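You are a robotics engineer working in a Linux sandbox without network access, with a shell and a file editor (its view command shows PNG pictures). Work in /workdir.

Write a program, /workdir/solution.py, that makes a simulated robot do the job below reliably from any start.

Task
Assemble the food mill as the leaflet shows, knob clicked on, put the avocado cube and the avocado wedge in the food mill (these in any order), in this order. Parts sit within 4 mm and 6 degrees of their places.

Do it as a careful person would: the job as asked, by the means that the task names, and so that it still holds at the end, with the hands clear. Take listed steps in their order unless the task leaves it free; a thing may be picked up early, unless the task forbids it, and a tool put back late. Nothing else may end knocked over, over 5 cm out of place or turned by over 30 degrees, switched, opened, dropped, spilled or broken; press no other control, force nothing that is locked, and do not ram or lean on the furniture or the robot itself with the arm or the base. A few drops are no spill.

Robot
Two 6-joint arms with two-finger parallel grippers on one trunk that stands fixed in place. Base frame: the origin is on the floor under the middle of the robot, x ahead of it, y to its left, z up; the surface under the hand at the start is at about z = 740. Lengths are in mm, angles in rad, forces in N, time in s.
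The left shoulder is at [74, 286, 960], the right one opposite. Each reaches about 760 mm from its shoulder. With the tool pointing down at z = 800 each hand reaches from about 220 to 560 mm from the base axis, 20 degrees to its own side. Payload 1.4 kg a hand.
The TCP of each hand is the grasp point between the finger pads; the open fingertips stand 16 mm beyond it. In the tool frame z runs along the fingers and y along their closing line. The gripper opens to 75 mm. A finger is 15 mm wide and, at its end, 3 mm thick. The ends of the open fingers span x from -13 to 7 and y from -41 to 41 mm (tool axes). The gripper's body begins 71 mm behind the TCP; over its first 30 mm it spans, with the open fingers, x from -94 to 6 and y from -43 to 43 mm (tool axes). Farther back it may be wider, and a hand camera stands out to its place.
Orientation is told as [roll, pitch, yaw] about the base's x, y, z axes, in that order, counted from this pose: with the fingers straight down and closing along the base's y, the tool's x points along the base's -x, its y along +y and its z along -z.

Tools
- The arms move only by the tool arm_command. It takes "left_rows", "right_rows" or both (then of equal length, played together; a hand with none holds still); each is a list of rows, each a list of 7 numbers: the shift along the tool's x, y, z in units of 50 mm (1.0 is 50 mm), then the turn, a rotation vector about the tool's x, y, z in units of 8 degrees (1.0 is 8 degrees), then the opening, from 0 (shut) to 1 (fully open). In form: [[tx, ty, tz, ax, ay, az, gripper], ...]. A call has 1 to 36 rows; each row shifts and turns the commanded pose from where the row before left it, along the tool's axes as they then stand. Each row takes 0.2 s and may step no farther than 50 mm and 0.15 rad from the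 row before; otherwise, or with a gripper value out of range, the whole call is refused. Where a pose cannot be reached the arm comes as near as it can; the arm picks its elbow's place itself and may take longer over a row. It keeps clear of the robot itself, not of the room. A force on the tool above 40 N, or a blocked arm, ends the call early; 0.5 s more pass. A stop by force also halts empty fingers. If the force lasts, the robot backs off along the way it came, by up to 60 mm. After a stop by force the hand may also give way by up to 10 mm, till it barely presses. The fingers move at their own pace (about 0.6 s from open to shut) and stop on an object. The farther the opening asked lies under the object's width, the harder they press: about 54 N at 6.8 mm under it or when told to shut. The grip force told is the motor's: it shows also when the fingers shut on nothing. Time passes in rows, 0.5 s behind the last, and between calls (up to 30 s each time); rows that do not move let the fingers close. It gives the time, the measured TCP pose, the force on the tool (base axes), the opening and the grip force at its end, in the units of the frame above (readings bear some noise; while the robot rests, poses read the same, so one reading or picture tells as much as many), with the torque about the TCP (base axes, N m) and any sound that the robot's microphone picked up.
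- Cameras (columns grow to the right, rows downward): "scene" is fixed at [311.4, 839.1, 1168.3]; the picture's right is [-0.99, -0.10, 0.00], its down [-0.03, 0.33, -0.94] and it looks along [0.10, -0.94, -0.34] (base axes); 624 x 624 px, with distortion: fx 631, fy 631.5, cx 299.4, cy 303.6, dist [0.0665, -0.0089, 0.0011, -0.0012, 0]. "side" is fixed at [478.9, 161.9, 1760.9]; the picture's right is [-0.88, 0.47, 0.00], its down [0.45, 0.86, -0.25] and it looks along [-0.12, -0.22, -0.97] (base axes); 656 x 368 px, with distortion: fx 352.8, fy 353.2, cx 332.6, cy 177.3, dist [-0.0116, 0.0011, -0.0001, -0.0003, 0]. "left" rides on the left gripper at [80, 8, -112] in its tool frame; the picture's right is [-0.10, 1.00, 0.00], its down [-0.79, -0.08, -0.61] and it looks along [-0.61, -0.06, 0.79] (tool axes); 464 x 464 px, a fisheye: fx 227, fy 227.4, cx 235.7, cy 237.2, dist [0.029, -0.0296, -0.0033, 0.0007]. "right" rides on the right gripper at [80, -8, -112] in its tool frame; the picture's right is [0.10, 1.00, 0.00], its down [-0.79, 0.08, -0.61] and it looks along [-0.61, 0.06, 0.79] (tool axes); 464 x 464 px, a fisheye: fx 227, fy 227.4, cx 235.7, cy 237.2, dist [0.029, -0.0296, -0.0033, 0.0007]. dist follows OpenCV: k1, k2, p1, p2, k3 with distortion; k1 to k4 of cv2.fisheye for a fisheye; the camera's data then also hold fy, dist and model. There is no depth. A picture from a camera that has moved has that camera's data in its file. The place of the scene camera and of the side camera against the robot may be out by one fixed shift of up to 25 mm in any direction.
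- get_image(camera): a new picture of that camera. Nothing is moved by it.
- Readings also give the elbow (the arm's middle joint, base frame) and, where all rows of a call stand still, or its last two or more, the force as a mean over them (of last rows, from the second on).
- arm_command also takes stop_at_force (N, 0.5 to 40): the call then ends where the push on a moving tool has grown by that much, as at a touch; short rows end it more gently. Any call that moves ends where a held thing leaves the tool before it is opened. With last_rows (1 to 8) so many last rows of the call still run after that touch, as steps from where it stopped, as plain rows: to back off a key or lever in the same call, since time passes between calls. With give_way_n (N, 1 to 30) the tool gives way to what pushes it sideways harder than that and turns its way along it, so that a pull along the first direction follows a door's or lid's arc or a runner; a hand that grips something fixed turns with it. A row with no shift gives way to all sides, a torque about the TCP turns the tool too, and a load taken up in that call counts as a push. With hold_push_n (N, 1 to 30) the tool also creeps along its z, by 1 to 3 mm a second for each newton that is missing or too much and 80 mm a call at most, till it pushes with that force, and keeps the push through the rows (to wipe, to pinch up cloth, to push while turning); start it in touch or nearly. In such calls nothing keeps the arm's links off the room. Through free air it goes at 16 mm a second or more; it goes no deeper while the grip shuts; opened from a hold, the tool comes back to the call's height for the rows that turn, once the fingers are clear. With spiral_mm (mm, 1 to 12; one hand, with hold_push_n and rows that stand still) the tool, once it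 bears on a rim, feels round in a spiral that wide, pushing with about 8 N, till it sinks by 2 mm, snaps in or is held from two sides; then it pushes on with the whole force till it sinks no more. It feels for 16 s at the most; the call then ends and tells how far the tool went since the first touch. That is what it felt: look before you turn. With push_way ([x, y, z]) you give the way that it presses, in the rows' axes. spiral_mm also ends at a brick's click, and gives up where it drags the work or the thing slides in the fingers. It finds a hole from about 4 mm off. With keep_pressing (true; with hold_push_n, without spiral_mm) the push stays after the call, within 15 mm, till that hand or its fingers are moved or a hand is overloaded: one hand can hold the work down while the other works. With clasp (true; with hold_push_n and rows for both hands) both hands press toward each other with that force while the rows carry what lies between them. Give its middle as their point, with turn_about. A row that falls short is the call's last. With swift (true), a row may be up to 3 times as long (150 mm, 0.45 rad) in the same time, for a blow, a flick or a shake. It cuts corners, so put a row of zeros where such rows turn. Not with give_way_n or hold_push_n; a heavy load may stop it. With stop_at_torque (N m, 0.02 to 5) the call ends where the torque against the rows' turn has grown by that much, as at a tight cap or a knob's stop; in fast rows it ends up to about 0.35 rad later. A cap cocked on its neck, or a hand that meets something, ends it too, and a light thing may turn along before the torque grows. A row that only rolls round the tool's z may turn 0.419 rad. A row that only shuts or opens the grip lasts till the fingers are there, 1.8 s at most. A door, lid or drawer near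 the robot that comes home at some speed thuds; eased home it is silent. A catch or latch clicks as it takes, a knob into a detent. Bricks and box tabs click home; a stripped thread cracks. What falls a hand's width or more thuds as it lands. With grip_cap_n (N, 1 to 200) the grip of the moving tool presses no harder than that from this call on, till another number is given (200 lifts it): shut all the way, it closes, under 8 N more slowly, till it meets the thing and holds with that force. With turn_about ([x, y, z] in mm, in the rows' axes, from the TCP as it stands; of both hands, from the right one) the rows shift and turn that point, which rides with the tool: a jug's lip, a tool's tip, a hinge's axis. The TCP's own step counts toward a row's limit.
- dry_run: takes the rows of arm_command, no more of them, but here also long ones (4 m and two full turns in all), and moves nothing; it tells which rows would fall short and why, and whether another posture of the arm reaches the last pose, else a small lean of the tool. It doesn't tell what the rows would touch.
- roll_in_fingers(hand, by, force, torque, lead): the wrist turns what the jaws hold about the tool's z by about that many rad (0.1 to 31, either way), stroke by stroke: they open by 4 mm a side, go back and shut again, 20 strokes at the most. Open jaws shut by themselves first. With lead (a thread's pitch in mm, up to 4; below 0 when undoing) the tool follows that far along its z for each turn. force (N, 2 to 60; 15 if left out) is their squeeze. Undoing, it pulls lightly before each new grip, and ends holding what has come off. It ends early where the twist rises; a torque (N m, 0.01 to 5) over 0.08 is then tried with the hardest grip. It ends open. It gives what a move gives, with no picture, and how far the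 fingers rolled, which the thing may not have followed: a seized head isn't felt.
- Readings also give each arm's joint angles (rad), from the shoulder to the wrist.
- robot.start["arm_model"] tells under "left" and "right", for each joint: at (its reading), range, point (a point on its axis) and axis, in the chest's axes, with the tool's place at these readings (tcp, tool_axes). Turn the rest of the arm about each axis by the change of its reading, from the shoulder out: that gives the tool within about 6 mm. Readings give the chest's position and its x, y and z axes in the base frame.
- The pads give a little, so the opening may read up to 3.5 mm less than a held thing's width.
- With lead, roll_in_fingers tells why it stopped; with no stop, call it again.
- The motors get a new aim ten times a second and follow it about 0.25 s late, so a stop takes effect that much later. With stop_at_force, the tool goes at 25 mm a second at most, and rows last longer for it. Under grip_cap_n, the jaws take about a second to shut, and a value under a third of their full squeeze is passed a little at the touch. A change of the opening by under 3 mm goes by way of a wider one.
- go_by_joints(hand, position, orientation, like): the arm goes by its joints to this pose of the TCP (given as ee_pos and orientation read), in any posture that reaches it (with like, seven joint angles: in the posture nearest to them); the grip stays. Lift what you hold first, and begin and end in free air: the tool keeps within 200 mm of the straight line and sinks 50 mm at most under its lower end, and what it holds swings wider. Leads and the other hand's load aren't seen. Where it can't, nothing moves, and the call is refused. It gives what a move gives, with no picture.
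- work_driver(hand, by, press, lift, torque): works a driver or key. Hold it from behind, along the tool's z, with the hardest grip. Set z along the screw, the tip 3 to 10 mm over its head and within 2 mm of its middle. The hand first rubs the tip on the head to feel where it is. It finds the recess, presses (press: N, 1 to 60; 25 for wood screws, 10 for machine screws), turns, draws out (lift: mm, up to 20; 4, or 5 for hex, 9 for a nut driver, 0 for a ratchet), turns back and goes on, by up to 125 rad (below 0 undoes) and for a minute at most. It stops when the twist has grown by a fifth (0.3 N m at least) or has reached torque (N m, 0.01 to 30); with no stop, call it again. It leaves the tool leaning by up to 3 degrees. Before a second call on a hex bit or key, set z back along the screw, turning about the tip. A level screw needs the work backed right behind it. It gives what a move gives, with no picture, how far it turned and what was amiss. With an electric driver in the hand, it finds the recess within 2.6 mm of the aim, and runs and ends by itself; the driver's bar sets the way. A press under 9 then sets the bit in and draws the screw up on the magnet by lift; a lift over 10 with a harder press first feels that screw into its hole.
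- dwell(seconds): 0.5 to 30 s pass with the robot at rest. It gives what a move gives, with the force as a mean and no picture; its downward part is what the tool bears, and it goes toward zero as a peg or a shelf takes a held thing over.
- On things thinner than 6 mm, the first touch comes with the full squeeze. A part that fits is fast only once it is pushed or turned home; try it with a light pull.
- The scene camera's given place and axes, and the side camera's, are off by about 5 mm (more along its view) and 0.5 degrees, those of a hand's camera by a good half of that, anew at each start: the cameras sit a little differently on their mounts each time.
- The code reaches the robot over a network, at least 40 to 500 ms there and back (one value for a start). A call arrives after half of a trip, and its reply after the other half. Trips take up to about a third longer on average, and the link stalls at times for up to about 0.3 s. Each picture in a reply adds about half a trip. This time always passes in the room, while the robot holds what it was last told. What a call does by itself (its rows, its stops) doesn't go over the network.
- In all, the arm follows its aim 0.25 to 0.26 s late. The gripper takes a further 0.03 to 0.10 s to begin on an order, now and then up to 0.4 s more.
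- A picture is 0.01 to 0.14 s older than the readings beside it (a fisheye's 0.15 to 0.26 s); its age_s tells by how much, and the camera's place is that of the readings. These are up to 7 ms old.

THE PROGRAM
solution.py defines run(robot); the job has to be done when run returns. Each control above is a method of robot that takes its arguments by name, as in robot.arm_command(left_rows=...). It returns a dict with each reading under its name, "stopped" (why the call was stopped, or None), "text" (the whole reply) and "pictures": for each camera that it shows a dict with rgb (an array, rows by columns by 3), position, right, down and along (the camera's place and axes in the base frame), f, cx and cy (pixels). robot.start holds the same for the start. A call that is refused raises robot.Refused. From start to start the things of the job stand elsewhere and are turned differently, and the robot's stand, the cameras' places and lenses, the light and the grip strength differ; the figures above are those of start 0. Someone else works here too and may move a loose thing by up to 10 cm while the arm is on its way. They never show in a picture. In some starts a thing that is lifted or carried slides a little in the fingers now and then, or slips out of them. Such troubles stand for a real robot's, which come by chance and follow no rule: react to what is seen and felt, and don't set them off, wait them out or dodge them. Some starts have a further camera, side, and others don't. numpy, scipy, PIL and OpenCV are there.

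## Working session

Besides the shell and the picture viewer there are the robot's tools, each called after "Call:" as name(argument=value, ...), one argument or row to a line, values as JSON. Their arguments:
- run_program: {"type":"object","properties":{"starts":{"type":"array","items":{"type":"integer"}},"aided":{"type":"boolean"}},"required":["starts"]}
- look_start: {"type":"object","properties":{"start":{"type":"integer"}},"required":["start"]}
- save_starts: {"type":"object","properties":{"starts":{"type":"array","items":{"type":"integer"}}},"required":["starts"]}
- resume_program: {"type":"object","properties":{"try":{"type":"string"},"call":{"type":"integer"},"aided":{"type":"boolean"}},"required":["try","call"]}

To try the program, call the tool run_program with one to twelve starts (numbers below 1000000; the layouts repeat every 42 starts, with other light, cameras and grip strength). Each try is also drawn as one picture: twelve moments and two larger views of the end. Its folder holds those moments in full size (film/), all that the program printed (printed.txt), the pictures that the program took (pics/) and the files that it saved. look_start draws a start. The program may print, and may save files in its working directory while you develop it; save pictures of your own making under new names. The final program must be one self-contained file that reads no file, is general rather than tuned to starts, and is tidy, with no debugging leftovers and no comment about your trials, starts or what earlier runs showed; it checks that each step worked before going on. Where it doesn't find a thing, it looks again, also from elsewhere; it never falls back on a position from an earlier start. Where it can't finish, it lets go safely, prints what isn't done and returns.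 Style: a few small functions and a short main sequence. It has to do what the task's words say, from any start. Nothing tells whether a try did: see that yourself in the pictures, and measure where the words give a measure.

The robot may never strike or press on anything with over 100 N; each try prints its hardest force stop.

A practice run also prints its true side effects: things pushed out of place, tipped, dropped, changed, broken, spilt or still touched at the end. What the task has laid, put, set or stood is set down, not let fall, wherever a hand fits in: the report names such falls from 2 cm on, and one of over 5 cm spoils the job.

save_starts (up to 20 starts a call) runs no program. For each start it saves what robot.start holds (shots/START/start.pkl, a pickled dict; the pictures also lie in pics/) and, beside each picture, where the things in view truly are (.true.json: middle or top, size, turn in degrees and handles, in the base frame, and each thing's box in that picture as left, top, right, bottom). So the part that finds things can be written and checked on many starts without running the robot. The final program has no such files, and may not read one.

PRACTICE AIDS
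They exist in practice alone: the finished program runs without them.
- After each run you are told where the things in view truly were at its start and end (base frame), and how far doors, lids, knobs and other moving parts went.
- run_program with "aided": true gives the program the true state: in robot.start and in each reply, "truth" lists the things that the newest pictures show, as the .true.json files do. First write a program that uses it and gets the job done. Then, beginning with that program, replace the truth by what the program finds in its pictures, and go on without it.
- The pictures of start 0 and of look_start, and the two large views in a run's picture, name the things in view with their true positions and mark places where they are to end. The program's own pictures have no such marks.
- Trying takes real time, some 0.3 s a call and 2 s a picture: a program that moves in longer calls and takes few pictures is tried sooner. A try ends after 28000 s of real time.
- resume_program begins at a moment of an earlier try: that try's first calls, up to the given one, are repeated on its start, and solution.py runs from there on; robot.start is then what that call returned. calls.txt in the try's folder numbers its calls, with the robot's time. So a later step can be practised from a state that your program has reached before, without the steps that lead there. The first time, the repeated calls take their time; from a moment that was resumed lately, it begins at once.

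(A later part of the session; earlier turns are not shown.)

```bash
cd /workdir; cat src/a_base.py src/b_edges.py src/c_hand.py src/d_map.py
```

```text
import contextlib
import functools

import cv2
import numpy as np
from scipy import ndimage
from scipy.optimize import least_squares
from scipy.spatial import cKDTree
from scipy.spatial.transform import Rotation

TABLE = 740.0
PLATFORM_EDGE = np.array([164.0, 0.0, 860.0])
UP = np.array([0.0, 0.0, 1.0])


class Trouble(Exception):
    """A step that did not work out."""


# ---------------------------------------------------------------- poses (4 x 4 matrices, mm)

def pose(at=(0, 0, 0), turn=np.eye(3)):
    at = np.asarray(at, float)
    out = np.zeros(np.broadcast_shapes(at.shape[:-1], turn.shape[:-2]) + (4, 4))
    out[..., :3, :3], out[..., :3, 3], out[..., 3, 3] = turn, at, 1
    return out


def spin(axis, angle):
    """Turn about the axis 'x', 'y' or 'z'."""
    i, j = {'x': (1, 2), 'y': (2, 0), 'z': (0, 1)}[axis]
    out = np.tile(np.eye(4), np.shape(angle) + (1, 1))
    out[..., i, i] = out[..., j, j] = np.cos(angle)
    out[..., j, i], out[..., i, j] = np.sin(angle), -np.sin(angle)
    return out


def nudge(six):
    """Pose from a shift in mm and a rotation vector in degrees."""
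    six = np.asarray(six, float)
    turn = Rotation.from_rotvec(six[..., 3:].reshape(-1, 3), degrees=True).as_matrix()
    return pose(six[..., :3], turn.reshape(six.shape[:-1] + (3, 3)))


def six(frame):
    """Shift in mm and rotation vector in degrees of a pose."""
    turn = Rotation.from_matrix(frame[..., :3, :3].reshape(-1, 3, 3)).as_rotvec(degrees=True)
    return np.concatenate([frame[..., :3, 3], turn.reshape(frame.shape[:-2] + (3,))], -1)


def about(point, frame):
    """The same move, made about another point."""
    return pose(point) @ frame @ pose(-np.asarray(point))


def lifted(frame, height):
    return pose(np.multiply.outer(height, UP)) @ frame


def apply(frame, points):
    return points @ np.swapaxes(frame[..., :3, :3], -1, -2) + frame[..., None, :3, 3]


def unit(vector):
    return vector / (norm(vector, axis=-1, keepdims=True) + 1e-12)


def wrap(angle):
    return (angle + np.pi) % (2 * np.pi) - np.pi


def azimuth(vector):
    return np.arctan2(vector[..., 1], vector[..., 0])


def pointing(at, heading, pitch=0.0):
    """Tool pose: fingers down, then tipped by pitch toward heading; the camera trails behind."""
    return pose(at) @ spin('z', heading) @ spin('y', np.pi - np.asarray(pitch))


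def grid(*axes):
    return np.stack(np.meshgrid(*axes, indexing='ij'), -1).reshape(-1, len(axes))


def rising(value, low, high):
    return np.clip((value - low) / (high - low), 0, 1)


inv, norm = np.linalg.inv, np.linalg.norm

# ---------------------------------------------------------------- arm kinematics

UPPER_ARM, FOREARM, FOREARM_BEND, WRIST = 264.0, 252.24, 0.2402, 74.0
HAND = np.array([44.0, 0.0, 166.3])


def links(side, q):
    """Frames at shoulder, elbow, forearm's end, wrist and TCP. side is 1 (right) or -1 (left)."""
    q = np.moveaxis(q, -1, 0)
    shoulder = pose([60, -300 * side, 960]) @ spin('z', side * q[0]) @ pose([20, 0, 0])
    elbow = shoulder @ spin('y', q[1]) @ pose(UPPER_ARM * UP)
    end = elbow @ spin('y', q[2] - FOREARM_BEND) @ pose(FOREARM * UP)
    wrist = end @ spin('y', q[3] + FOREARM_BEND) @ pose(WRIST * UP)
    tcp = wrist @ spin('x', side * (q[4] - np.pi / 2)) @ spin('z', side * q[5]) @ pose(HAND)
    return shoulder, elbow, end, wrist, tcp


def forward(side, q):
    return links(side, q)[-1]


def inverse(side, tcp):
    """Joint angles for a TCP pose, elbow up; nan where it is out of reach."""
    wrist = tcp[..., :3, 3] - tcp[..., :3, :3] @ HAND - [60, -300 * side, 960]
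    swing = azimuth(wrist)
    local = spin('z', -swing) @ tcp
    slope = np.arctan2(local[..., 0, 2], local[..., 2, 2]) % (2 * np.pi)
    lean = -np.arcsin(np.clip(local[..., 1, 2], -1, 1))
    roll = np.arctan2(local[..., 1, 0], local[..., 1, 1])
    out = np.hypot(wrist[..., 0], wrist[..., 1]) - 20 - WRIST * np.sin(slope)
    up = wrist[..., 2] - WRIST * np.cos(slope)
    cosine = (out ** 2 + up ** 2 - UPPER_ARM ** 2 - FOREARM ** 2) / (2 * UPPER_ARM * FOREARM)
    bend = np.arccos(np.where(np.abs(cosine) < 1, cosine, np.nan))
    lift = np.arctan2(out, up) - np.arctan2(FOREARM * np.sin(bend), UPPER_ARM + FOREARM * cosine)
    elbow = bend + FOREARM_BEND
    return np.stack([side * swing, lift, elbow, slope - lift - elbow, side * lean + np.pi / 2, side * roll], -1)


# ---------------------------------------------------------------- pictures

def picture_frame(picture):
    axes = np.array([picture['right'], picture['down'], picture['along']]).T
    return pose(picture['position'], Rotation.from_matrix(axes).as_matrix())


class View:
    """A hand camera's picture with the joint readings q, their error, and the camera's pose, sure within play (mm)."""

    def __init__(self, picture, arm, play=0.0):
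        self.arm, self.width, self.rgb, self.play = arm, arm.width, picture['rgb'], play
        self.q = inverse(arm.side, picture_frame(picture) @ inv(arm.stated))
        self.correct(arm.offset)
        self.focal = np.array([picture['f'], picture['fy']])
        self.centre = np.array([picture['cx'], picture['cy']])
        self.lens = np.r_[np.asarray(picture['dist'])[::-1], 1.0]
        self.clear = np.ones(self.rgb.shape[:2], np.uint8)

    def camera(self, error):
        return forward(self.arm.side, self.q + error) @ self.arm.mount

    def correct(self, error):
        self.error, self.frame = error, self.camera(error)
        self.eye, self.tool = self.frame[:3, 3], self.frame @ inv(self.arm.mount)

    def project(self, points):
        local = (points - self.eye) @ self.frame[:3, :3]
        side = np.hypot(local[..., 0], local[..., 1]) + 1e-9
        angle = np.minimum(np.arctan2(side, local[..., 2]), 1.3)
        return local[..., :2] * (angle * np.polyval(self.lens, angle ** 2) / side)[..., None] * self.focal + self.centre

    def lab(self, pixels):
        rgb = sample(self.rgb, pixels).astype(np.float32) / 255
        return cv2.cvtColor(rgb.reshape(1, -1, 3), cv2.COLOR_RGB2Lab).reshape(rgb.shape)

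    def rays(self, pixels):
        """Directions of these pixels in the camera's axes."""
        flat = (pixels - self.centre) / self.focal
        angle = radius = norm(flat, axis=-1, keepdims=True)
        for _ in range(8):
            angle = np.minimum(radius / np.polyval(self.lens, angle ** 2), 1.3)
        return np.concatenate([unit(flat) * np.sin(angle), np.cos(angle)], -1)


def sample(image, pixels, blend=cv2.INTER_LINEAR):
    """Values of a picture at any array of pixel places; 0 outside."""
    flat = pixels.reshape(-1, 2).astype(np.float32)
    table = np.pad(flat, ((0, 512 - len(flat) % 512), (0, 0))).reshape(-1, 512, 2)
    values = cv2.remap(image, table, None, blend)
    return values.reshape(table.size // 2, -1)[:len(flat)].reshape(pixels.shape[:-1] + image.shape[2:])


def tones(view):
    """Redness, yellowness and lightness of each pixel, as logarithms."""
    red, green, blue = np.log(cv2.GaussianBlur(view.rgb.astype(np.float32), (0, 0), 0.6) + 6).transpose(2, 0, 1)
    return np.dstack([red - green, green - blue, (red + green + blue) / 3])


def wood_tone(views):
    """The counter's tones in one camera's pictures; all colours are judged against them."""
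    seen = np.vstack([tones(view)[::4, ::4].reshape(-1, 3) for view in views])
    return np.median(seen[(np.abs(seen - [0.27, 0.4, 5.2]) < [0.13, 0.2, 0.5]).all(1)], 0)


WOOD, RED, GREEN, YELLOW, BLUE, GREY, BLACK, EDGE = range(8)


def colours(view):
    """How surely each pixel has each colour, or lies on an edge."""
    tone = (tones(view) - view.arm.wood).astype(np.float32)
    red, yellow, light = tone.transpose(2, 0, 1)
    red = np.where(view.rgb[..., 0] > 251, np.maximum(red, 0), red)
    black = rising(light, -0.55, -0.85) * rising(red, 0.25, 0.1)
    grey = rising(red + yellow, -0.1, -0.3) * rising(red + yellow, -1.0, -0.8)
    slope = norm(np.dstack([cv2.Sobel(tone, -1, 1, 0), cv2.Sobel(tone, -1, 0, 1)]), axis=2)
    return np.dstack([
        rising(np.abs(red), 0.2, 0.12) * rising(yellow, -0.2, -0.1) * rising(yellow, 0.32, 0.2) * rising(light, -0.7, -0.5),
        rising(red, 0.3, 0.5) * rising(yellow, 0.05, -0.1) * rising(yellow, -0.6, -0.5),
        rising(red, -0.08, -0.16) * rising(yellow - red, 0.2, 0.32) * rising(yellow, -0.08, 0.04),
        rising(yellow, 0.15, 0.3) * rising(np.abs(red + 0.05), 0.25, 0.18) * rising(light, -0.8, -0.6),
        rising(red + yellow, -0.85, -1.05),
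        grey * (1 - black), np.maximum(black, grey), rising(slope, 0.08, 0.5)])
# ---------------------------------------------------------------- shapes, and fitting them to pictures

LIGHTER, LESS_RED, LESS_GREEN, ANY_EDGE = np.array([[1.0, 0, 0], [0, -1, 0], [0, 0.6, -0.8], [0, 0, 0]])


def along(line, step):
    """Evenly spaced points on a line given by its corners."""
    line = np.asarray(line, float)
    run = np.r_[0, np.cumsum(norm(np.diff(line, axis=0), axis=1))]
    marks = np.union1d(np.linspace(0, run[-1], int(run[-1] / step) + 2), run if len(line) < 12 else [])
    return np.stack([np.interp(marks, run, column) for column in line.T], -1)


def ring(radius, z, count=64):
    angle = np.linspace(0, 2 * np.pi, count + 1)
    return np.stack([radius * np.cos(angle), radius * np.sin(angle), z + 0 * angle], -1)


def lathe(*profile, step=2.0):
    """Points on a turned body, from (radius, z) pairs."""
    return np.vstack([ring(r, z, max(int(6.3 * r / step), int(48 / step))) for r, z in along(profile, step)])


def rounded(length, width, corner, z):
    """Outline of a rectangle with round corners."""
    circle = ring(corner, z, 32)[:-1]
    line = circle + np.repeat([[1, 1, 0], [-1, 1, 0], [-1, -1, 0], [1, -1, 0]], 8, 0) * (np.array([length, width, 0]) / 2 - corner)
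    return np.vstack([line, line[:1]])


def block(low, high, corner=0.0, step=2.0):
    """Points on a box with round edges."""
    points = grid(*[np.linspace(a, b, int((b - a) / step) + 2) for a, b in zip(low, high)])
    points = points[(np.isclose(points, low) | np.isclose(points, high)).any(1)]
    core = np.clip(points, np.add(low, corner), np.subtract(high, corner))
    return core + corner * unit(points - core)


class Shape:
    """Pieces (surface points, colour, edge) and lines (corners, edge). A convex piece has an edge:
    the colour step (Lab) across its outline."""

    def __init__(self, pieces, lines=()):
        self.pieces, self.lines = pieces, list(lines)
        self.skin = np.vstack([points for points, _, _ in pieces])
        self.middle = (self.skin.min(0) + self.skin.max(0)) / 2
        self.size = norm(self.skin - self.middle, axis=1).max()

    def outline(self, view, frame, spacing=1.5):
        """Points on the edges that a view could show, their directions, and their colour steps."""
        lines, eye = list(self.lines), apply(inv(frame), view.eye[None])[0]
        for points, _, edge in self.pieces:
            if edge is not None:
                local = (points - eye) @ np.linalg.svd((points[::7].mean(0) - eye)[None])[2].T
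                corners = cv2.convexHull((1000 * local[:, 1:] / local[:, :1]).astype(np.float32), returnPoints=False)[:, 0]
                line = points[np.r_[corners, corners[0]]]
                pixels = view.project(apply(frame, line)).astype(np.float32)
                lines.append((line if cv2.contourArea(pixels, True) > 0 else line[::-1], edge))
        found = []
        for line, edge in lines:
            run = np.r_[0, np.cumsum(norm(np.diff(view.project(apply(frame, line)), axis=0), axis=1))]
            marks = np.arange(spacing / 2, run[-1], spacing)
            before, after = (np.stack([np.interp(marks + d, run, column) for column in line.T], -1) for d in (-0.3, 0.3))
            found.append(np.hstack([(before + after) / 2, unit(after - before), np.tile(edge, (len(marks), 1))]))
        return np.vstack(found)


def depth_picture(view, points):
    """For each pixel, how far it is to the nearest of these surface points."""
    depth = np.full(view.clear.shape, 1e4, np.float32)
    pixels = np.round(view.project(points)).astype(int)
    inside = ((pixels >= 0) & (pixels < depth.shape[::-1])).all(1)
    np.minimum.at(depth, (pixels[inside, 1], pixels[inside, 0]), norm(points[inside] - view.eye, axis=1).astype(np.float32))
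    return cv2.dilate(cv2.erode(depth, np.ones((5, 5))), np.ones((7, 7)))


def past_trunk(eyes, points):
    """Whether these lines of sight pass in front of the edge of the trunk's platform."""
    eyes, points = eyes - PLATFORM_EDGE, points - PLATFORM_EDGE
    return (eyes[..., 0] - 4) * np.maximum(-points[..., 2], 0) + (points[..., 0] - 4) * np.maximum(eyes[..., 2], 0) >= 0


def visible(view, points, depth):
    pixels = view.project(points)
    in_front = sample(depth, pixels, cv2.INTER_NEAREST) > norm(points - view.eye, axis=-1) - 5
    return (sample(view.clear, pixels) > 0) & in_front & past_trunk(view.eye, points)


def edge_profiles(view, frame, outline, offsets):
    """Pixels and normals of an outline, and the edge strength at these offsets along the normals."""
    points, directions, edges = np.hsplit(outline, 3)
    pixels = view.project(apply(frame, points))
    way = unit(view.project(apply(frame, points + 0.1 * directions)) - pixels)
    normals = np.stack([way[..., 1], -way[..., 0]], -1)
    places = pixels[..., None, :] + offsets[:, None] * normals[..., None, :]
    change = view.lab(places + 0.8 * normals[..., None, :]) - view.lab(places - 0.8 * normals[..., None, :])
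    signed = np.maximum(np.sum(change * edges[:, None], -1), 0)
    return pixels, normals, np.where(edges.any(1)[:, None], signed, norm(change * [0.7, 1, 1], axis=-1))


def nearest_edges(view, frame, outline, reach):
    """The edge in the picture that goes with each point of an outline, its normal, and a weight."""
    offsets = np.arange(-reach - 0.5, reach + 0.75, 0.5)
    pixels, normals, strength = edge_profiles(view, frame, outline, offsets)
    strength = ndimage.gaussian_filter(strength, (0.7, 0.7))
    left, middle, right = strength[:, :-2], strength[:, 1:-1], strength[:, 2:]
    merit = middle / (middle + 8) * np.exp(-0.5 * (offsets[1:-1] / reach) ** 2) * ((middle >= left) & (middle >= right))
    best = np.arange(len(pixels)), merit.argmax(1)
    bend = np.maximum(2 * middle[best] - left[best] - right[best], 1e-3)
    offset = offsets[1:-1][best[1]] + np.clip(0.25 * (right[best] - left[best]) / bend, -0.25, 0.25)
    weight = (merit[best] > 0) * middle[best] ** 2 / (middle[best] ** 2 + 9)
    return pixels + offset[:, None] * normals, normals, weight


def fit(shapes, views, place, spread, reaches=(4, 3, 2, 1.5), others=None):
    """Move shapes onto the edges in the views. place(x, i, j) is the pose of shape i in view j for the
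    numbers x, which start at 0 and are trusted within spread; others are points that may hide edges in each view.
    Gives x, and for each shape and view how many outline points lie on edges and how many there are."""
    spread = np.asarray(spread, float) + 1e-4
    x, steps = np.zeros(len(spread)), np.vstack([np.zeros(len(spread)), 0.01 * np.eye(len(spread))])
    for reach in reaches:
        found = []
        for j, view in enumerate(views):
            frames = [place(x + steps, i, j) for i in range(len(shapes))]
            depth = depth_picture(view, np.vstack((others or [])[j:j + 1] + [apply(f[0], s.skin) for s, f in zip(shapes, frames)]))
            for i, (shape, frame) in enumerate(zip(shapes, frames)):
                outline = shape.outline(view, frame[0])
                outline = outline[visible(view, apply(frame[0], outline[:, :3]), depth)]
                if len(outline):
                    edges, normals, weight = nearest_edges(view, frame[0], outline, reach)
                    misses = np.sum((view.project(apply(frame, outline[:, :3])) - edges) * normals, -1)
                    found.append(np.vstack([0 * weight + i * len(views) + j, weight, misses[0], 100 * (misses[1:] - misses[0])]))
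        found = np.hstack(found + [np.zeros((3 + len(x), 0))])
        (slot, weight, miss), swell = found[:3], np.zeros(len(shapes) * len(views))  # a whole outline may show a little too wide
        slope, doubt = np.vstack([found[3:], slot == np.arange(len(swell))[:, None]]), np.r_[spread, swell + 0.8] ** -2.0
        change = 0 * doubt
        for width in (reach, reach / 2, reach / 3, reach / 4):
            trust = weight / (1 + ((miss + change @ slope) / width) ** 2) ** 2
            change = -np.linalg.solve(slope * trust @ slope.T + np.diag(doubt), slope @ (trust * miss) + np.r_[x, swell] * doubt)
        x = x + change[:len(x)]
    hits = weight * np.exp(-((miss + change @ slope) / 0.6) ** 2)
    return x, *(np.bincount(slot.astype(int), each, len(swell)).reshape(len(shapes), -1) for each in (hits, None))


def edge_score(view, frames, outline, reach=1.0):
    """How well an outline lies on edges at each of these poses."""
    strength = edge_profiles(view, frames, outline, np.array([-reach, 0, reach]))[2].max(-1)
    return np.mean(strength / (strength + 8), -1)
# ---------------------------------------------------------------- the hand's shape, in the tool frame

FINGER = np.array([  # z, x of the back, thickness; the front is at x = 7
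    [15, -6, 2.5], [8, -12.5, 3.5], [0, -20, 5], [-10, -28, 6.6], [-16, -33, 8.6], [-26, -43, 12.9],
    [-34, -53, 16.2], [-42, -66, 19.5], [-50, -85, 22], [-54, -94, 23], [-70, -94, 24]])
FINGER_EDGE = np.array([  # the open finger's outline as the hand's own camera sees it
    [7, 57.0, -42], [7, 53.7, -34], [7, 49.95, -25], [7, 46.1, -16], [7, 44.15, -10], [7, 42.45, 0], [7, 41.0, 8],
    [7, 39.8, 14.4], [7, 37.5, 14.4], [-4.3, 37.5, 14.4], [-6.4, 37.5, 12], [-13.8, 37.5, 4], [-19.7, 37.5, -4],
    [-25.9, 37.5, -14], [-33.7, 37.5, -26]])
OPEN_FINGERS = Shape([(FINGER_EDGE, BLACK, None)], [(FINGER_EDGE[::-1], LIGHTER), (FINGER_EDGE * [1, -1, 1], LIGHTER)])


def hand_solids(width):
    """Convex pieces: slices of both fingers, then the slide, the body and the wrist."""
    cuts = [grid([back, 7], [width / 2, width / 2 + thick], [z]) for z, back, thick in FINGER]
    slices = [np.vstack(pair) * [1, side, 1] for pair in zip(cuts, cuts[1:]) for side in (1, -1)]
    return slices + [grid([-92, 7], [-width / 2 - 24, width / 2 + 24], [-72, -62]), grid([-94, 6], [-45, 45], [-100, -70]),
                     np.vstack([ring(31, -95, 16), ring(31, -200, 16)]) - [HAND[0], 0, 0]]


def finger_skins(width, step):
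    z = np.arange(15, -66, -step)
    back, thick = (np.interp(-z, -FINGER[:, 0], FINGER[:, k]) for k in (1, 2))
    finger = np.vstack([grid(np.linspace(b, 7, int(2 + (7 - b) / step / 2)), [width / 2, width / 2 + t], [h]) for h, b, t in zip(z, back, thick)])
    return np.vstack([finger, finger * [1, -1, 1]])


def hand_skin(width):
    """Points on the fingers, and with some room to spare on the body, the wrist and the camera."""
    side = max(47, width / 2 + 26)
    return np.vstack([finger_skins(width, 4), block([-96, -side, -100], [9, side, -62], 4, 11),
                      lathe((36, -112), (36, -200), step=15) - [HAND[0], 0, 0], along([[0, 0, -112], [60, 0, -112]], 8),
                      block([60, -27, -132], [100, 27, -92], 20, 9)])


def mask_hands(view, *hands):
    """Mark the black corners of a view, and these hands (pose, opening), as not usable."""
    hidden = np.ones(view.clear.shape, np.uint8)
    cv2.circle(hidden, tuple(view.centre.astype(int)), 240, 0, -1)
    for tool, width in hands:
        for solid in hand_solids(width):
            hull = cv2.convexHull(view.project(apply(tool, solid)).astype(np.float32))
            cv2.fillConvexPoly(hidden, np.round(hull).astype(np.int32), 1)
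    view.clear = 1 - cv2.dilate(hidden, np.ones((4, 4)), borderValue=1, borderType=cv2.BORDER_CONSTANT)


def find_mount(views):
    """The camera's true pose on the hand, from where the open fingers show in these views."""
    stated, first = views[0].arm.stated, views[0]
    tries = stated @ nudge(grid(*[np.arange(-7.5, 8, 1.5)] * 2, np.arange(-12, 13, 1.5), [0], [0], [0]))
    outline = OPEN_FINGERS.outline(first, first.tool, 6)
    rough = tries[edge_score(first, first.frame @ inv(tries), outline).argmax()]
    x = fit([OPEN_FINGERS], views, lambda x, i, j: views[j].frame @ inv(rough @ nudge(x)), [3, 3, 3, 0.1, 0.1, 0.1])[0]
    return rough @ nudge(x)
# ---------------------------------------------------------------- self-calibration from matched features

PLAY = np.radians([0.2, 0.15, 0.15, 0.2, 0.3, 0.25])
WORK_AREA = np.array([[150, -620], [760, 520]])


def counter_grid(step, z=TABLE):
    x, y = (np.arange(low, high, step) for low, high in WORK_AREA.T)
    return grid(x, y, [z]).reshape(len(x), len(y), 3)


def add_features(view):
    grey = cv2.cvtColor(view.rgb, cv2.COLOR_RGB2GRAY)
    sift = cv2.SIFT_create(contrastThreshold=0.012, edgeThreshold=8, enable_precise_upscale=True)
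    keys, codes = sift.detectAndCompute(grey, cv2.erode(view.clear, np.ones((9, 9))))
    small = [i for i, key in enumerate(keys) if key.size < 9]
    view.spots = view.rays(np.array([keys[i].pt for i in small]).reshape(-1, 2))
    view.codes = np.sqrt(codes[small] / codes[small].sum(1, keepdims=True)) if small else np.zeros((0, 128))


def add_grain(view):
    """The counter's wood grain as seen from straight above, and where a whole patch of it shows."""
    places = counter_grid(1.5)
    pixels = view.project(places)
    light = np.log(sample(view.rgb.astype(np.float32).sum(2), pixels) + 10)
    steep = norm(places - view.eye, axis=-1) < 1.8 * (view.eye[2] - TABLE)
    wood = (sample(colours(view)[..., WOOD] * view.clear, pixels) > 0.3) & steep
    view.grain = cv2.GaussianBlur(light, (0, 0), 1.2) - cv2.GaussianBlur(light, (0, 0), 4)
    view.grain_clear = ndimage.minimum_filter(wood, 37, mode='constant')
    view.grain_frame = view.frame


def grain_rays(view, cells):
    return unit(apply(inv(view.grain_frame), np.c_[WORK_AREA[0] + 1.5 * cells, np.full(len(cells), TABLE)]))


def match_grain(a, b):
    """Rays of the patches of counter that two views share."""
    found = []
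    for row, column in 16 * np.argwhere((a.grain_clear & b.grain_clear)[::16, ::16]):
        if min(row, column, len(a.grain) - row - 1, len(a.grain[0]) - column - 1) < 24:
            continue
        score = cv2.matchTemplate(b.grain[row - 24:row + 25, column - 24:column + 25],
                                  a.grain[row - 14:row + 15, column - 14:column + 15], cv2.TM_CCOEFF_NORMED)
        r, c = np.unravel_index(score.argmax(), score.shape)
        if score[r, c] > 0.65 and 0 < r < 20 and 0 < c < 20:
            slope = np.array([score[r + 1, c] - score[r - 1, c], score[r, c + 1] - score[r, c - 1]]) / 2
            bend = 2 * score[r, c] - np.array([score[r + 1, c] + score[r - 1, c], score[r, c + 1] + score[r, c - 1]])
            if bend.min() > 0.02:
                found.append([row, column, *(slope / bend + [row + r - 10, column + c - 10])])
    found = np.reshape(found, (-1, 4))
    return grain_rays(a, found[:, :2]), grain_rays(b, found[:, 2:])


def match_features(a, b):
    """Rays of the features that two views share."""
    if min(len(a.codes), len(b.codes)) < 3:
        return np.zeros((0, 3)), np.zeros((0, 3))
    likeness = a.codes @ b.codes.T
    best, rows = likeness.argmax(1), np.arange(len(likeness))
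    second, first = np.partition(likeness, -2, axis=1)[:, -2:].T
    good = (likeness.argmax(0)[best] == rows) & (1 - first < 0.56 * (1 - second))
    good &= np.abs(skew(a.frame, a.spots, b.frame, b.spots[best])) < 30
    return a.spots[good], b.spots[best[good]]


def turned(frames, rays):
    return (frames[..., :3, :3] @ rays[..., None])[..., 0]


def skew(frames_a, rays_a, frames_b, rays_b):
    """How far (px) two rays are from meeting."""
    b, base = turned(frames_b, rays_b), frames_b[..., :3, 3] - frames_a[..., :3, 3]
    cross_a, cross_b = np.cross(base, turned(frames_a, rays_a)), np.cross(base, b)
    return 227 * np.sum(cross_a * b, -1) / np.sqrt(np.sum(cross_a ** 2 + cross_b ** 2, -1) + 1)


def land(frames, rays, z=TABLE):
    """Where rays meet a level plane."""
    eye, way = frames[..., :3, 3], turned(frames, rays)
    return eye + way * (z - eye[..., 2:]) / way[..., 2:]


def apart_on_counter(frames_a, rays_a, frames_b, rays_b):
    gap = (land(frames_a, rays_a) - land(frames_b, rays_b))[..., :2] * [0.7, 0.4]
    return gap.reshape(gap.shape[:-2] + (-1,))


class Atlas:
    """All pictures so far. What they share tells how far each joint is from its reading."""

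    def __init__(self):
        self.views, self.ties = [], []

    def extend(self, views):
        """Take in views and correct their poses."""
        first = len(self.views)
        for view in views:
            self.add(view)
        self.adjust([8, 4, 2, 1, 0.7], first)
        self.anchor(first)
        self.adjust([6, 4, 2, 1, 0.7, 0.5, 0.5], first)

    def add(self, view):
        add_features(view)
        gaps = [norm(old.eye - view.eye) for old in self.views]
        unlike = [gap + 200 * norm(old.frame[:3, :3] - view.frame[:3, :3]) for old, gap in zip(self.views, gaps)]
        for i in [i for i in np.argsort(unlike) if gaps[i] > 30][:8]:
            self.ties.append((i, len(self.views), skew, *match_features(self.views[i], view)))
        self.views.append(view)

    def anchor(self, first):
        """Tie the views from first on to the counter's plane by its grain."""
        for view in self.views[first:]:
            add_grain(view)
        self.ties += [(i, j, apart_on_counter, *match_grain(self.views[i], self.views[j]))
                      for i, j, measure, _, _ in self.ties if j >= first and measure is skew]

    def adjust(self, widths, first):
        """Solve for the joint errors of the views from first on; widths (px) damp false matches."""
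        ties = [tie for tie in self.ties if tie[1] >= first and len(tie[3])]
        free, steps = self.views[first:], np.vstack([np.zeros(6), 1e-4 * np.eye(6)])
        for width in widths:
            stiff, pull = self.expectation(free, first == 0)
            frames = {k: self.views[k].camera(self.views[k].error + steps)[:, None] for tie in ties for k in tie[:2]}
            for i, j, measure, rays_i, rays_j in ties:
                a, b = frames[i], frames[j]
                miss = measure(a[0], rays_i, b[0], rays_j)
                slope = 1e4 * (np.vstack([measure(a[1:], rays_i, b[0], rays_j), measure(a[0], rays_i, b[1:], rays_j)]) - miss)
                slots = (6 * (np.array([[i], [j]]) - first) + np.arange(6)).ravel()
                slope, slots = slope[slots >= 0], slots[slots >= 0]
                trust = 4 / (1 + (miss / width) ** 2) ** 2 / max(1, width ** 2)
                stiff[np.ix_(slots, slots)] += slope * trust @ slope.T
                pull[slots] += slope @ (trust * miss)
            for view, change in zip(free, np.linalg.solve(stiff, pull).reshape(-1, 6)):
                view.correct(view.error - change)

    @staticmethod
    def expectation(views, learn):
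        """Joint errors lie near each arm's offsets, or near each other while those are being learnt."""
        same = np.array([[a.arm is b.arm for b in views] for a in views])
        cover = np.kron(np.eye(len(views)), np.diag(PLAY ** 2)) + learn * np.kron(same, np.radians(3) ** 2 * np.eye(6))
        stiff = inv(cover)
        return stiff, stiff @ np.ravel([view.error - (not learn) * view.arm.offset for view in views])


ATLAS = Atlas()
```

```bash
cd /workdir; cat src/e_things.py src/f_search.py
```

```text
# ---------------------------------------------------------------- the things (origin under the middle, z up)

class Thing(Shape):
    """A shape with a name and a pose. Its first piece is the one that stands out most in pictures.
    lies are the groups of tilts that it may be found at. rests are the ways to put it down: the tilt at which it is
    let go, the tilt at which it settles, and its roll. twins are the turns that leave it the same."""

    def __init__(self, name, pieces, lines=(), lies=([0],), rests=((0, 0, 0),), twins=np.eye(4)[None]):
        super().__init__(pieces, [(line, ANY_EDGE) for line in lines])
        self.name, self.lies, self.rests, self.twins, self.frame = name, lies, rests, twins, None
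        terms = [(points, colour) for points, colour, _ in pieces if colour is not None]
        terms += [(np.vstack([along(line, 2) for line in lines]), EDGE)] if len(lines) else []
        marks, rng, skin = [], np.random.default_rng(0), cKDTree(self.skin)
        for points, colour in terms:
            halo = points + 8 * unit(points - points.mean(0))
            halo = halo[np.argsort(-skin.query(halo)[0])[:len(halo) // 2]]
            marks += [np.c_[rng.choice(spots, 48), np.full((48, 2), [colour, sign])] for spots, sign in ((points, 1), (halo, -0.7 * (colour != WOOD)))]
        self.marks = np.stack(marks, 1).reshape(-1, 5)

    @property
    def centre(self):
        return apply(self.frame, self.middle[None])[0]


def blade(radius, angle):
    return np.stack([radius * np.cos(angle), radius * np.sin(angle), 1 + 17.7 * (angle / np.pi - 0.5)], -1)


def chunk(length, taper):
    """A piece of avocado: widest at the top, and thinner toward its ends."""
    x, y, z = block([-10.75, -length / 2, 0], [10.75, length / 2, 23.3], 4).T
    end, flare = taper * (2 * y / length) ** 2, 0.88 + z / 95
    return np.stack([x * (1 - end) * flare, y * (1 if taper else flare), z + end * (10.5 - 1.3 * z)], -1)


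POST_TOP, TUBE_TOP, RIM, SEAT = 106.0, 70.5, 68.0, 4.0
ANY_WAY, END_OR_SIDE = range(5, 125, 5), [(0, 0, 0), *grid([70, 90, 110], [90], [0, 180])]
ROUND = spin('z', np.radians(np.arange(0, 360, 10)))
SPRING_FLIP, KNOB_FLIP = pose(np.outer([20, 18], UP)) @ spin('x', np.pi)
HALF_TURN = np.linspace(0.5, 1.5, 64) * np.pi
CRANK_GRIP = lathe(*[(9.7 - 4.4 * s * s, 83.5 + 13.5 * s) for s in np.linspace(-1, 1, 13)]) + [48.6, 0, 0]

BASIN = Thing('basin', [(lathe((42, 0), (58, 18), (68, 44), (71, 66)), YELLOW, None), (lathe((50, 66), (66, 70)), GREY, None),
                        (lathe((0, 4), (42, 4), step=3), None, None)],
              [ring(72.5, 72), ring(67, 72)])
HOPPER = Thing('hopper', [(block([87.5, -11, 50.2], [152, 11, 68], 6, 1.5), RED, LESS_RED), (block([74, -8, 57], [88, 8, 64]), None, None),
                          (lathe((40, SEAT), (45.6, SEAT), (46, 18), (71.6, RIM), (76, RIM), (60, 40)), None, None),
                          (lathe((60, 40), (76, 36.5), (64, 36), (64, 27), (53, 27), (48, 18), (48, 0)), None, None)],
               [ring(76, RIM), ring(71.6, RIM), ring(40, SEAT), ring(76, 36.5), ring(48, 0)], [[0], range(5, 35, 5)])
DISC = Thing('disc', [(lathe((0, 2), (44.5, 2)), GREY, None), (lathe((3.5, 8), (3.5, POST_TOP), (0, POST_TOP)), None, ANY_EDGE),
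                      (lathe((7, 0), (7, 5)), None, None)], [ring(44.5, 2)], [[0], ANY_WAY], twins=ROUND)
PADDLE = Thing('paddle', [(CRANK_GRIP, RED, LESS_RED), (lathe((8.8, 0), (8.8, TUBE_TOP), (4.4, TUBE_TOP)), GREY, ANY_EDGE),
                          (blade(*grid(np.arange(9, 42.5, 1.5), HALF_TURN).T), GREY, None),
                          (block([9, -6, 66], [54, 6, 70]), GREY, None)],
               [np.vstack([blade(12, HALF_TURN[:1]), blade(42, HALF_TURN), blade(12, HALF_TURN[-1:])]), ring(4.4, TUBE_TOP)],
               [[0, 3], ANY_WAY], [(55, 55, 28)])
SPRING = Thing('spring', [(lathe((7.2, 0), (7.2, 20)), GREY, ANY_EDGE), (lathe((6, 0), (6, 20)), EDGE, None)],
               [], [[0], [90]], END_OR_SIDE, np.vstack([ROUND, ROUND @ SPRING_FLIP]))
KNOB = Thing('knob', [(lathe((5, 0), (9.5, 0), (11.4, 1.9), (11.4, 16.1), (9.5, 18), (0, 18)), BLACK, LIGHTER)],
             [], [[0], [90], [30, 45, 60]], END_OR_SIDE, ROUND)
CUBE = Thing('avocado cube', [(chunk(28, 0), GREEN, LESS_GREEN)])
WEDGE = Thing('avocado wedge', [(chunk(47, 0.4), GREEN, LESS_GREEN)])
DISH = Thing('dish', [(along(rounded(116, 60, 14, 5), 2), BLUE, None), (along(rounded(122, 66, 17, 9), 2), None, None),
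                      (block([-55, -27, 3], [55, 27, 4]), None, None)], [rounded(126, 70, 19, 9)])
BOARD = Thing('board', [(along(rounded(150, 100, 10, 12), 2), EDGE, None), (block([-74, -49, 11], [74, 49, 12]), WOOD, None),
                        (lathe((3.5, 12), (3.5, 34)) - [28, 0, 0], EDGE, None), (lathe((3.5, 12), (3.5, 22)) + [52, -28, 0], EDGE, None)],
              [rounded(150, 100, 10, 10)])
THINGS = [BASIN, HOPPER, DISH, BOARD, DISC, PADDLE, WEDGE, CUBE, KNOB, SPRING]
# ---------------------------------------------------------------- finding the things

def blend(views, pictures, places):
    """Mean of what the views show at these places; a picture's last channel is its weight."""
    total = np.float32(0)
    for view, picture in zip(views, pictures):
        nearness = np.minimum(1, (250 / norm(places - view.eye, axis=-1, keepdims=True)) ** 3).astype(np.float32)
        total = total + nearness * sample(picture, view.project(places))
    return total[..., :-1] / (total[..., -1:] + 10)


def weighted(picture, weight):
    return (255 * np.dstack([picture, np.ones(weight.shape)]) * weight[..., None]).astype(np.uint8)


class Volume:
    """For each small cell of the space over the counter, the mean colours that the views show in its direction."""
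    CELL = np.array([3.0, 3.0, 4.0])

    def __init__(self, views, without=()):
        self.low, self.views = np.r_[WORK_AREA[0], TABLE - 4], views
        pictures = [weighted(colours(view), view.clear * (depth_picture(view, skins(without)) == 1e4)) for view in views]
        self.cells = np.stack([blend(views, pictures, counter_grid(3, z)).astype(np.float16) for z in TABLE + np.arange(-4, 156, 4)], 2)
        self.find_counter()

    def bare(self):
        """The same without the big parts, next to which a small one hardly stands out."""
        return Volume(self.views, [BASIN, HOPPER, DISC, PADDLE])

    def find_counter(self):
        """The cells over the counter, and how far each lies behind the foot of the leaflets that lean at its back."""
        wood = ndimage.binary_opening(self.cells[:, :, 1, WOOD] > 0.6, np.ones((3, 3)))
        labels = ndimage.label(wood)[0]
        wood, rows = wood & (np.bincount(labels.ravel())[labels] > 1000), np.arange(len(wood))[:, None]
        hull = cv2.convexHull(np.argwhere(wood)[:, ::-1].astype(np.int32))
        self.counter = cv2.fillConvexPoly(np.zeros(wood.shape, np.uint8), hull, 1) > 0
        foot = ndimage.median_filter(np.where(self.counter.any(0), (wood * rows).max(0), len(rows)), 41)
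        filled = ndimage.grey_closing(foot, 75)  # a deep, narrow notch is a thing's shadow
        self.behind = 3 * np.maximum(rows - np.where(filled - foot > 20, filled, foot), 0)
        self.counter = ndimage.binary_erosion(self.counter & (self.behind == 0))

    def match(self, thing, places, count=None):
        """How well the colours at these places of a thing's marks agree with it."""
        colour, sign = thing.marks[:count, 3].astype(int), thing.marks[:count, 4]
        i, j, k = (np.clip((places[..., n] - self.low[n]) / self.CELL[n] + 0.5, 0, self.cells.shape[n] - 1).astype(np.int32)
                   for n in range(3))
        return (self.cells[i, j, k, colour] * (self.counter[i, j] | (sign < 0) | (thing is HOPPER))).astype(np.float32) @ sign / (sign > 0).sum()

    def draw_cells(self, thing, heights, rng):
        """Random places at these heights where a patch of the thing's main colour stands out."""
        layers = self.cells[..., int(thing.marks[0, 3])].astype(np.float32).transpose(2, 0, 1)
        weight = np.maximum(layers - ndimage.uniform_filter(layers, (1, 13, 13)), 0) ** 3 * (self.counter | (thing is HOPPER)) + 1e-9
        sums = np.cumsum(weight, dtype=float)
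        ends = np.r_[0, sums.reshape(len(layers), -1)[:, -1]]
        k = np.clip(np.round((heights - self.low[2]) / self.CELL[2]).astype(int), 0, len(layers) - 1)
        _, i, j = np.unravel_index(np.searchsorted(sums, rng.uniform(ends[k], ends[k + 1])), layers.shape)
        return np.c_[np.c_[i, j] * self.CELL[:2] + self.low[:2], heights]


def guesses(thing, volume, floors, tilts, rng, count=100000):
    """Poses at which a thing, resting at one of these heights, agrees with the colours: best first."""
    yaw, roll = rng.uniform(-np.pi, np.pi, (2, 3000))
    turns = (spin('z', yaw) @ spin('y', np.radians(rng.choice(tilts, 3000))) @ spin('z', roll)).astype(np.float32)
    marks, lowest = apply(turns, thing.marks[:, :3]), (turns[:, 2, :3] @ thing.skin[::len(thing.skin) // 400 + 1].T).min(1)
    which = rng.integers(3000, size=count)
    keys = marks[:, ::len(thing.marks) // 48]
    key = keys.mean(1)[which] if keys[0].std(0).max() < 20 else keys[which, rng.integers(48, size=count)]
    z = rng.choice(floors, count) - lowest[which]
    at = volume.draw_cells(thing, z + key[:, 2], rng) - key
    for number, keep in ((16, 12000), (64, 2000), (None, 2000)):
        best = np.argsort(-volume.match(thing, at[:, None] + marks[which, :number], number))[:keep]
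        at, which = at[best], which[best]
    frames = distinct(thing, pose(at) @ turns[which], 30)
    freedom = np.array([1, 1, 0.3, 0, 0, 50 / thing.size]) + (len(tilts) > 1) * np.array([0, 0, 0.5, 1, 1, 0])
    for step in (4, 3, 3, 2, 2, 1.5, 1):
        moves = rng.normal(0, step, (len(frames), 20, 6)) * freedom * (np.arange(20) > 0)[:, None]
        tries = about(apply(frames, thing.middle[None]), nudge(moves)) @ frames[:, None]
        scores = volume.match(thing, apply(tries, thing.marks[:, :3]))
        frames = tries[np.arange(len(frames)), scores.argmax(1)]
    return frames[np.argsort(-scores.max(1))]


def distinct(thing, frames, count):
    """The first poses that differ from those before them in place or turn."""
    axis = frames[:, :3, 1 if thing in (CUBE, WEDGE) else 2]
    keys = np.hstack([apply(frames, thing.middle[None])[:, 0] / 14, 2 * (axis[:, None] * axis[..., None]).reshape(-1, 9)])
    kept, left = [], np.arange(len(frames))
    while len(left) and len(kept) < count:
        kept.append(left[0])
        left = left[norm(keys[left] - keys[left[0]], axis=1) > 1]
    return frames[kept]


def best_views(views, thing, frame, count):
    points = apply(frame, thing.skin[::len(thing.skin) // 50])
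    worth = [np.mean(sample(view.clear, view.project(points))) ** 2 / norm(points.mean(0) - view.eye) for view in views]
    return [views[i] for i in np.argsort(worth)[::-1][:count] if worth[i] > 0]


def level(frame):
    """Whether a thing stands straight on an end or lies flat on its side."""
    return abs(frame[2, 2]) * norm(frame[2, :2]) < 0.017


def refine(thing, frame, views, others):
    """A thing's pose from its edges, starting at frame, and the share of its outline that lies on edges."""
    centre, tilt = apply(frame, thing.middle[None])[0], 0.1 if level(frame) else 10

    def place(x, i, j):
        return pose(x[..., 6 + 3 * j:9 + 3 * j]) @ about(centre, nudge(x[..., :6])) @ frame

    spread = np.r_[6, 6, 3, tilt, tilt, 15, np.repeat([view.play for view in views], 3)]
    x, hits, counts = fit([thing], views, place, spread, others=[others] * len(views))
    return about(centre, nudge(x[:6])) @ frame, hits.sum() / (counts.sum() + 10)


def best_lie(thing, frame, views, others):
    """A small round thing's pose, tried anew by its edges alone for each way in which it may lie."""
    tilt, yaw = np.radians([(0, 0), *grid([45], range(0, 360, 90)), *grid([90], range(0, 180, 30))]).T
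    frames = pose(apply(frame, thing.middle[None])) @ spin('z', yaw) @ spin('y', tilt) @ pose(-thing.middle)
    return max((refine(thing, frame, views, others) for frame in frames), key=lambda fitted: fitted[1] + 0.04 * level(fitted[0]))[0]


def find(thing, volume, floors, hints):
    """The pose at which a thing shows best, or None; hints are poses that are tried besides the guesses."""
    others, best, rng = cKDTree(obstacles(thing)), (0, 0, None), np.random.default_rng(0)

    def setting(frame):
        return best_views(volume.views, thing, frame, 7 if thing.size < 35 else 5), others.data[others.query_ball_point(frame[:3, 3], 100)]

    for turn in range(4):
        space = volume.bare if turn % 2 and thing.size < 35 else volume
        for tilts in thing.lies:
            frames = guesses(thing, space, TABLE + np.array(floors), tilts, rng)
            frames = frames[others.query(apply(frames, thing.middle[None])[:, 0])[0] > 6]
            for frame in [*hints, *distinct(thing, frames, 5 if thing.size < 35 else 3)]:
                frame, share = refine(thing, frame, *setting(frame))
                score = share ** 2 * space.match(thing, apply(frame, thing.marks[:, :3])) * (1 + 0.2 * level(frame))
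                best, hints = max(best, (score, share, frame), key=lambda entry: entry[0]), []
        if best[1] > 0.55:
            break
    _, share, frame = best
    find.share = share  # dev
    if share < (0.42 if thing in (CUBE, WEDGE) else 0.32):
        return None
    return best_lie(thing, frame, *setting(frame)) if thing in (KNOB, SPRING) else frame


def hole_contrast(frame, views):
    """How clearly the views show a dark spot in the lower face of a knob at this pose; below 0 if they show none."""
    total, spots = 0, frame @ pose(grid(*[np.arange(-4, 5)] * 2, [0]))
    for view in views:
        middle, around = (np.log(sample(view.rgb, view.project(apply(spots, ring(r, 0, 16)))).mean(-1) + 6) for r in (1.5, 6))
        contrast, way = np.max(np.percentile(around, 15, 1) - middle.mean(1)), view.eye - frame[:3, 3]
        seen = sample(view.clear, view.project(apply(frame, ring(10, 0, 12)))).all()
        total += seen * max(-unit(way) @ frame[:3, 2] - 0.3, 0) * (contrast - 0.15) / (way @ way)
    return total


def orient_knob(views):
    """The knob's outline is alike from both ends: its hole tells which one is the lower."""
    KNOB.frame = max(KNOB.frame, KNOB.frame @ KNOB_FLIP, key=lambda frame: hole_contrast(frame, views))
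```

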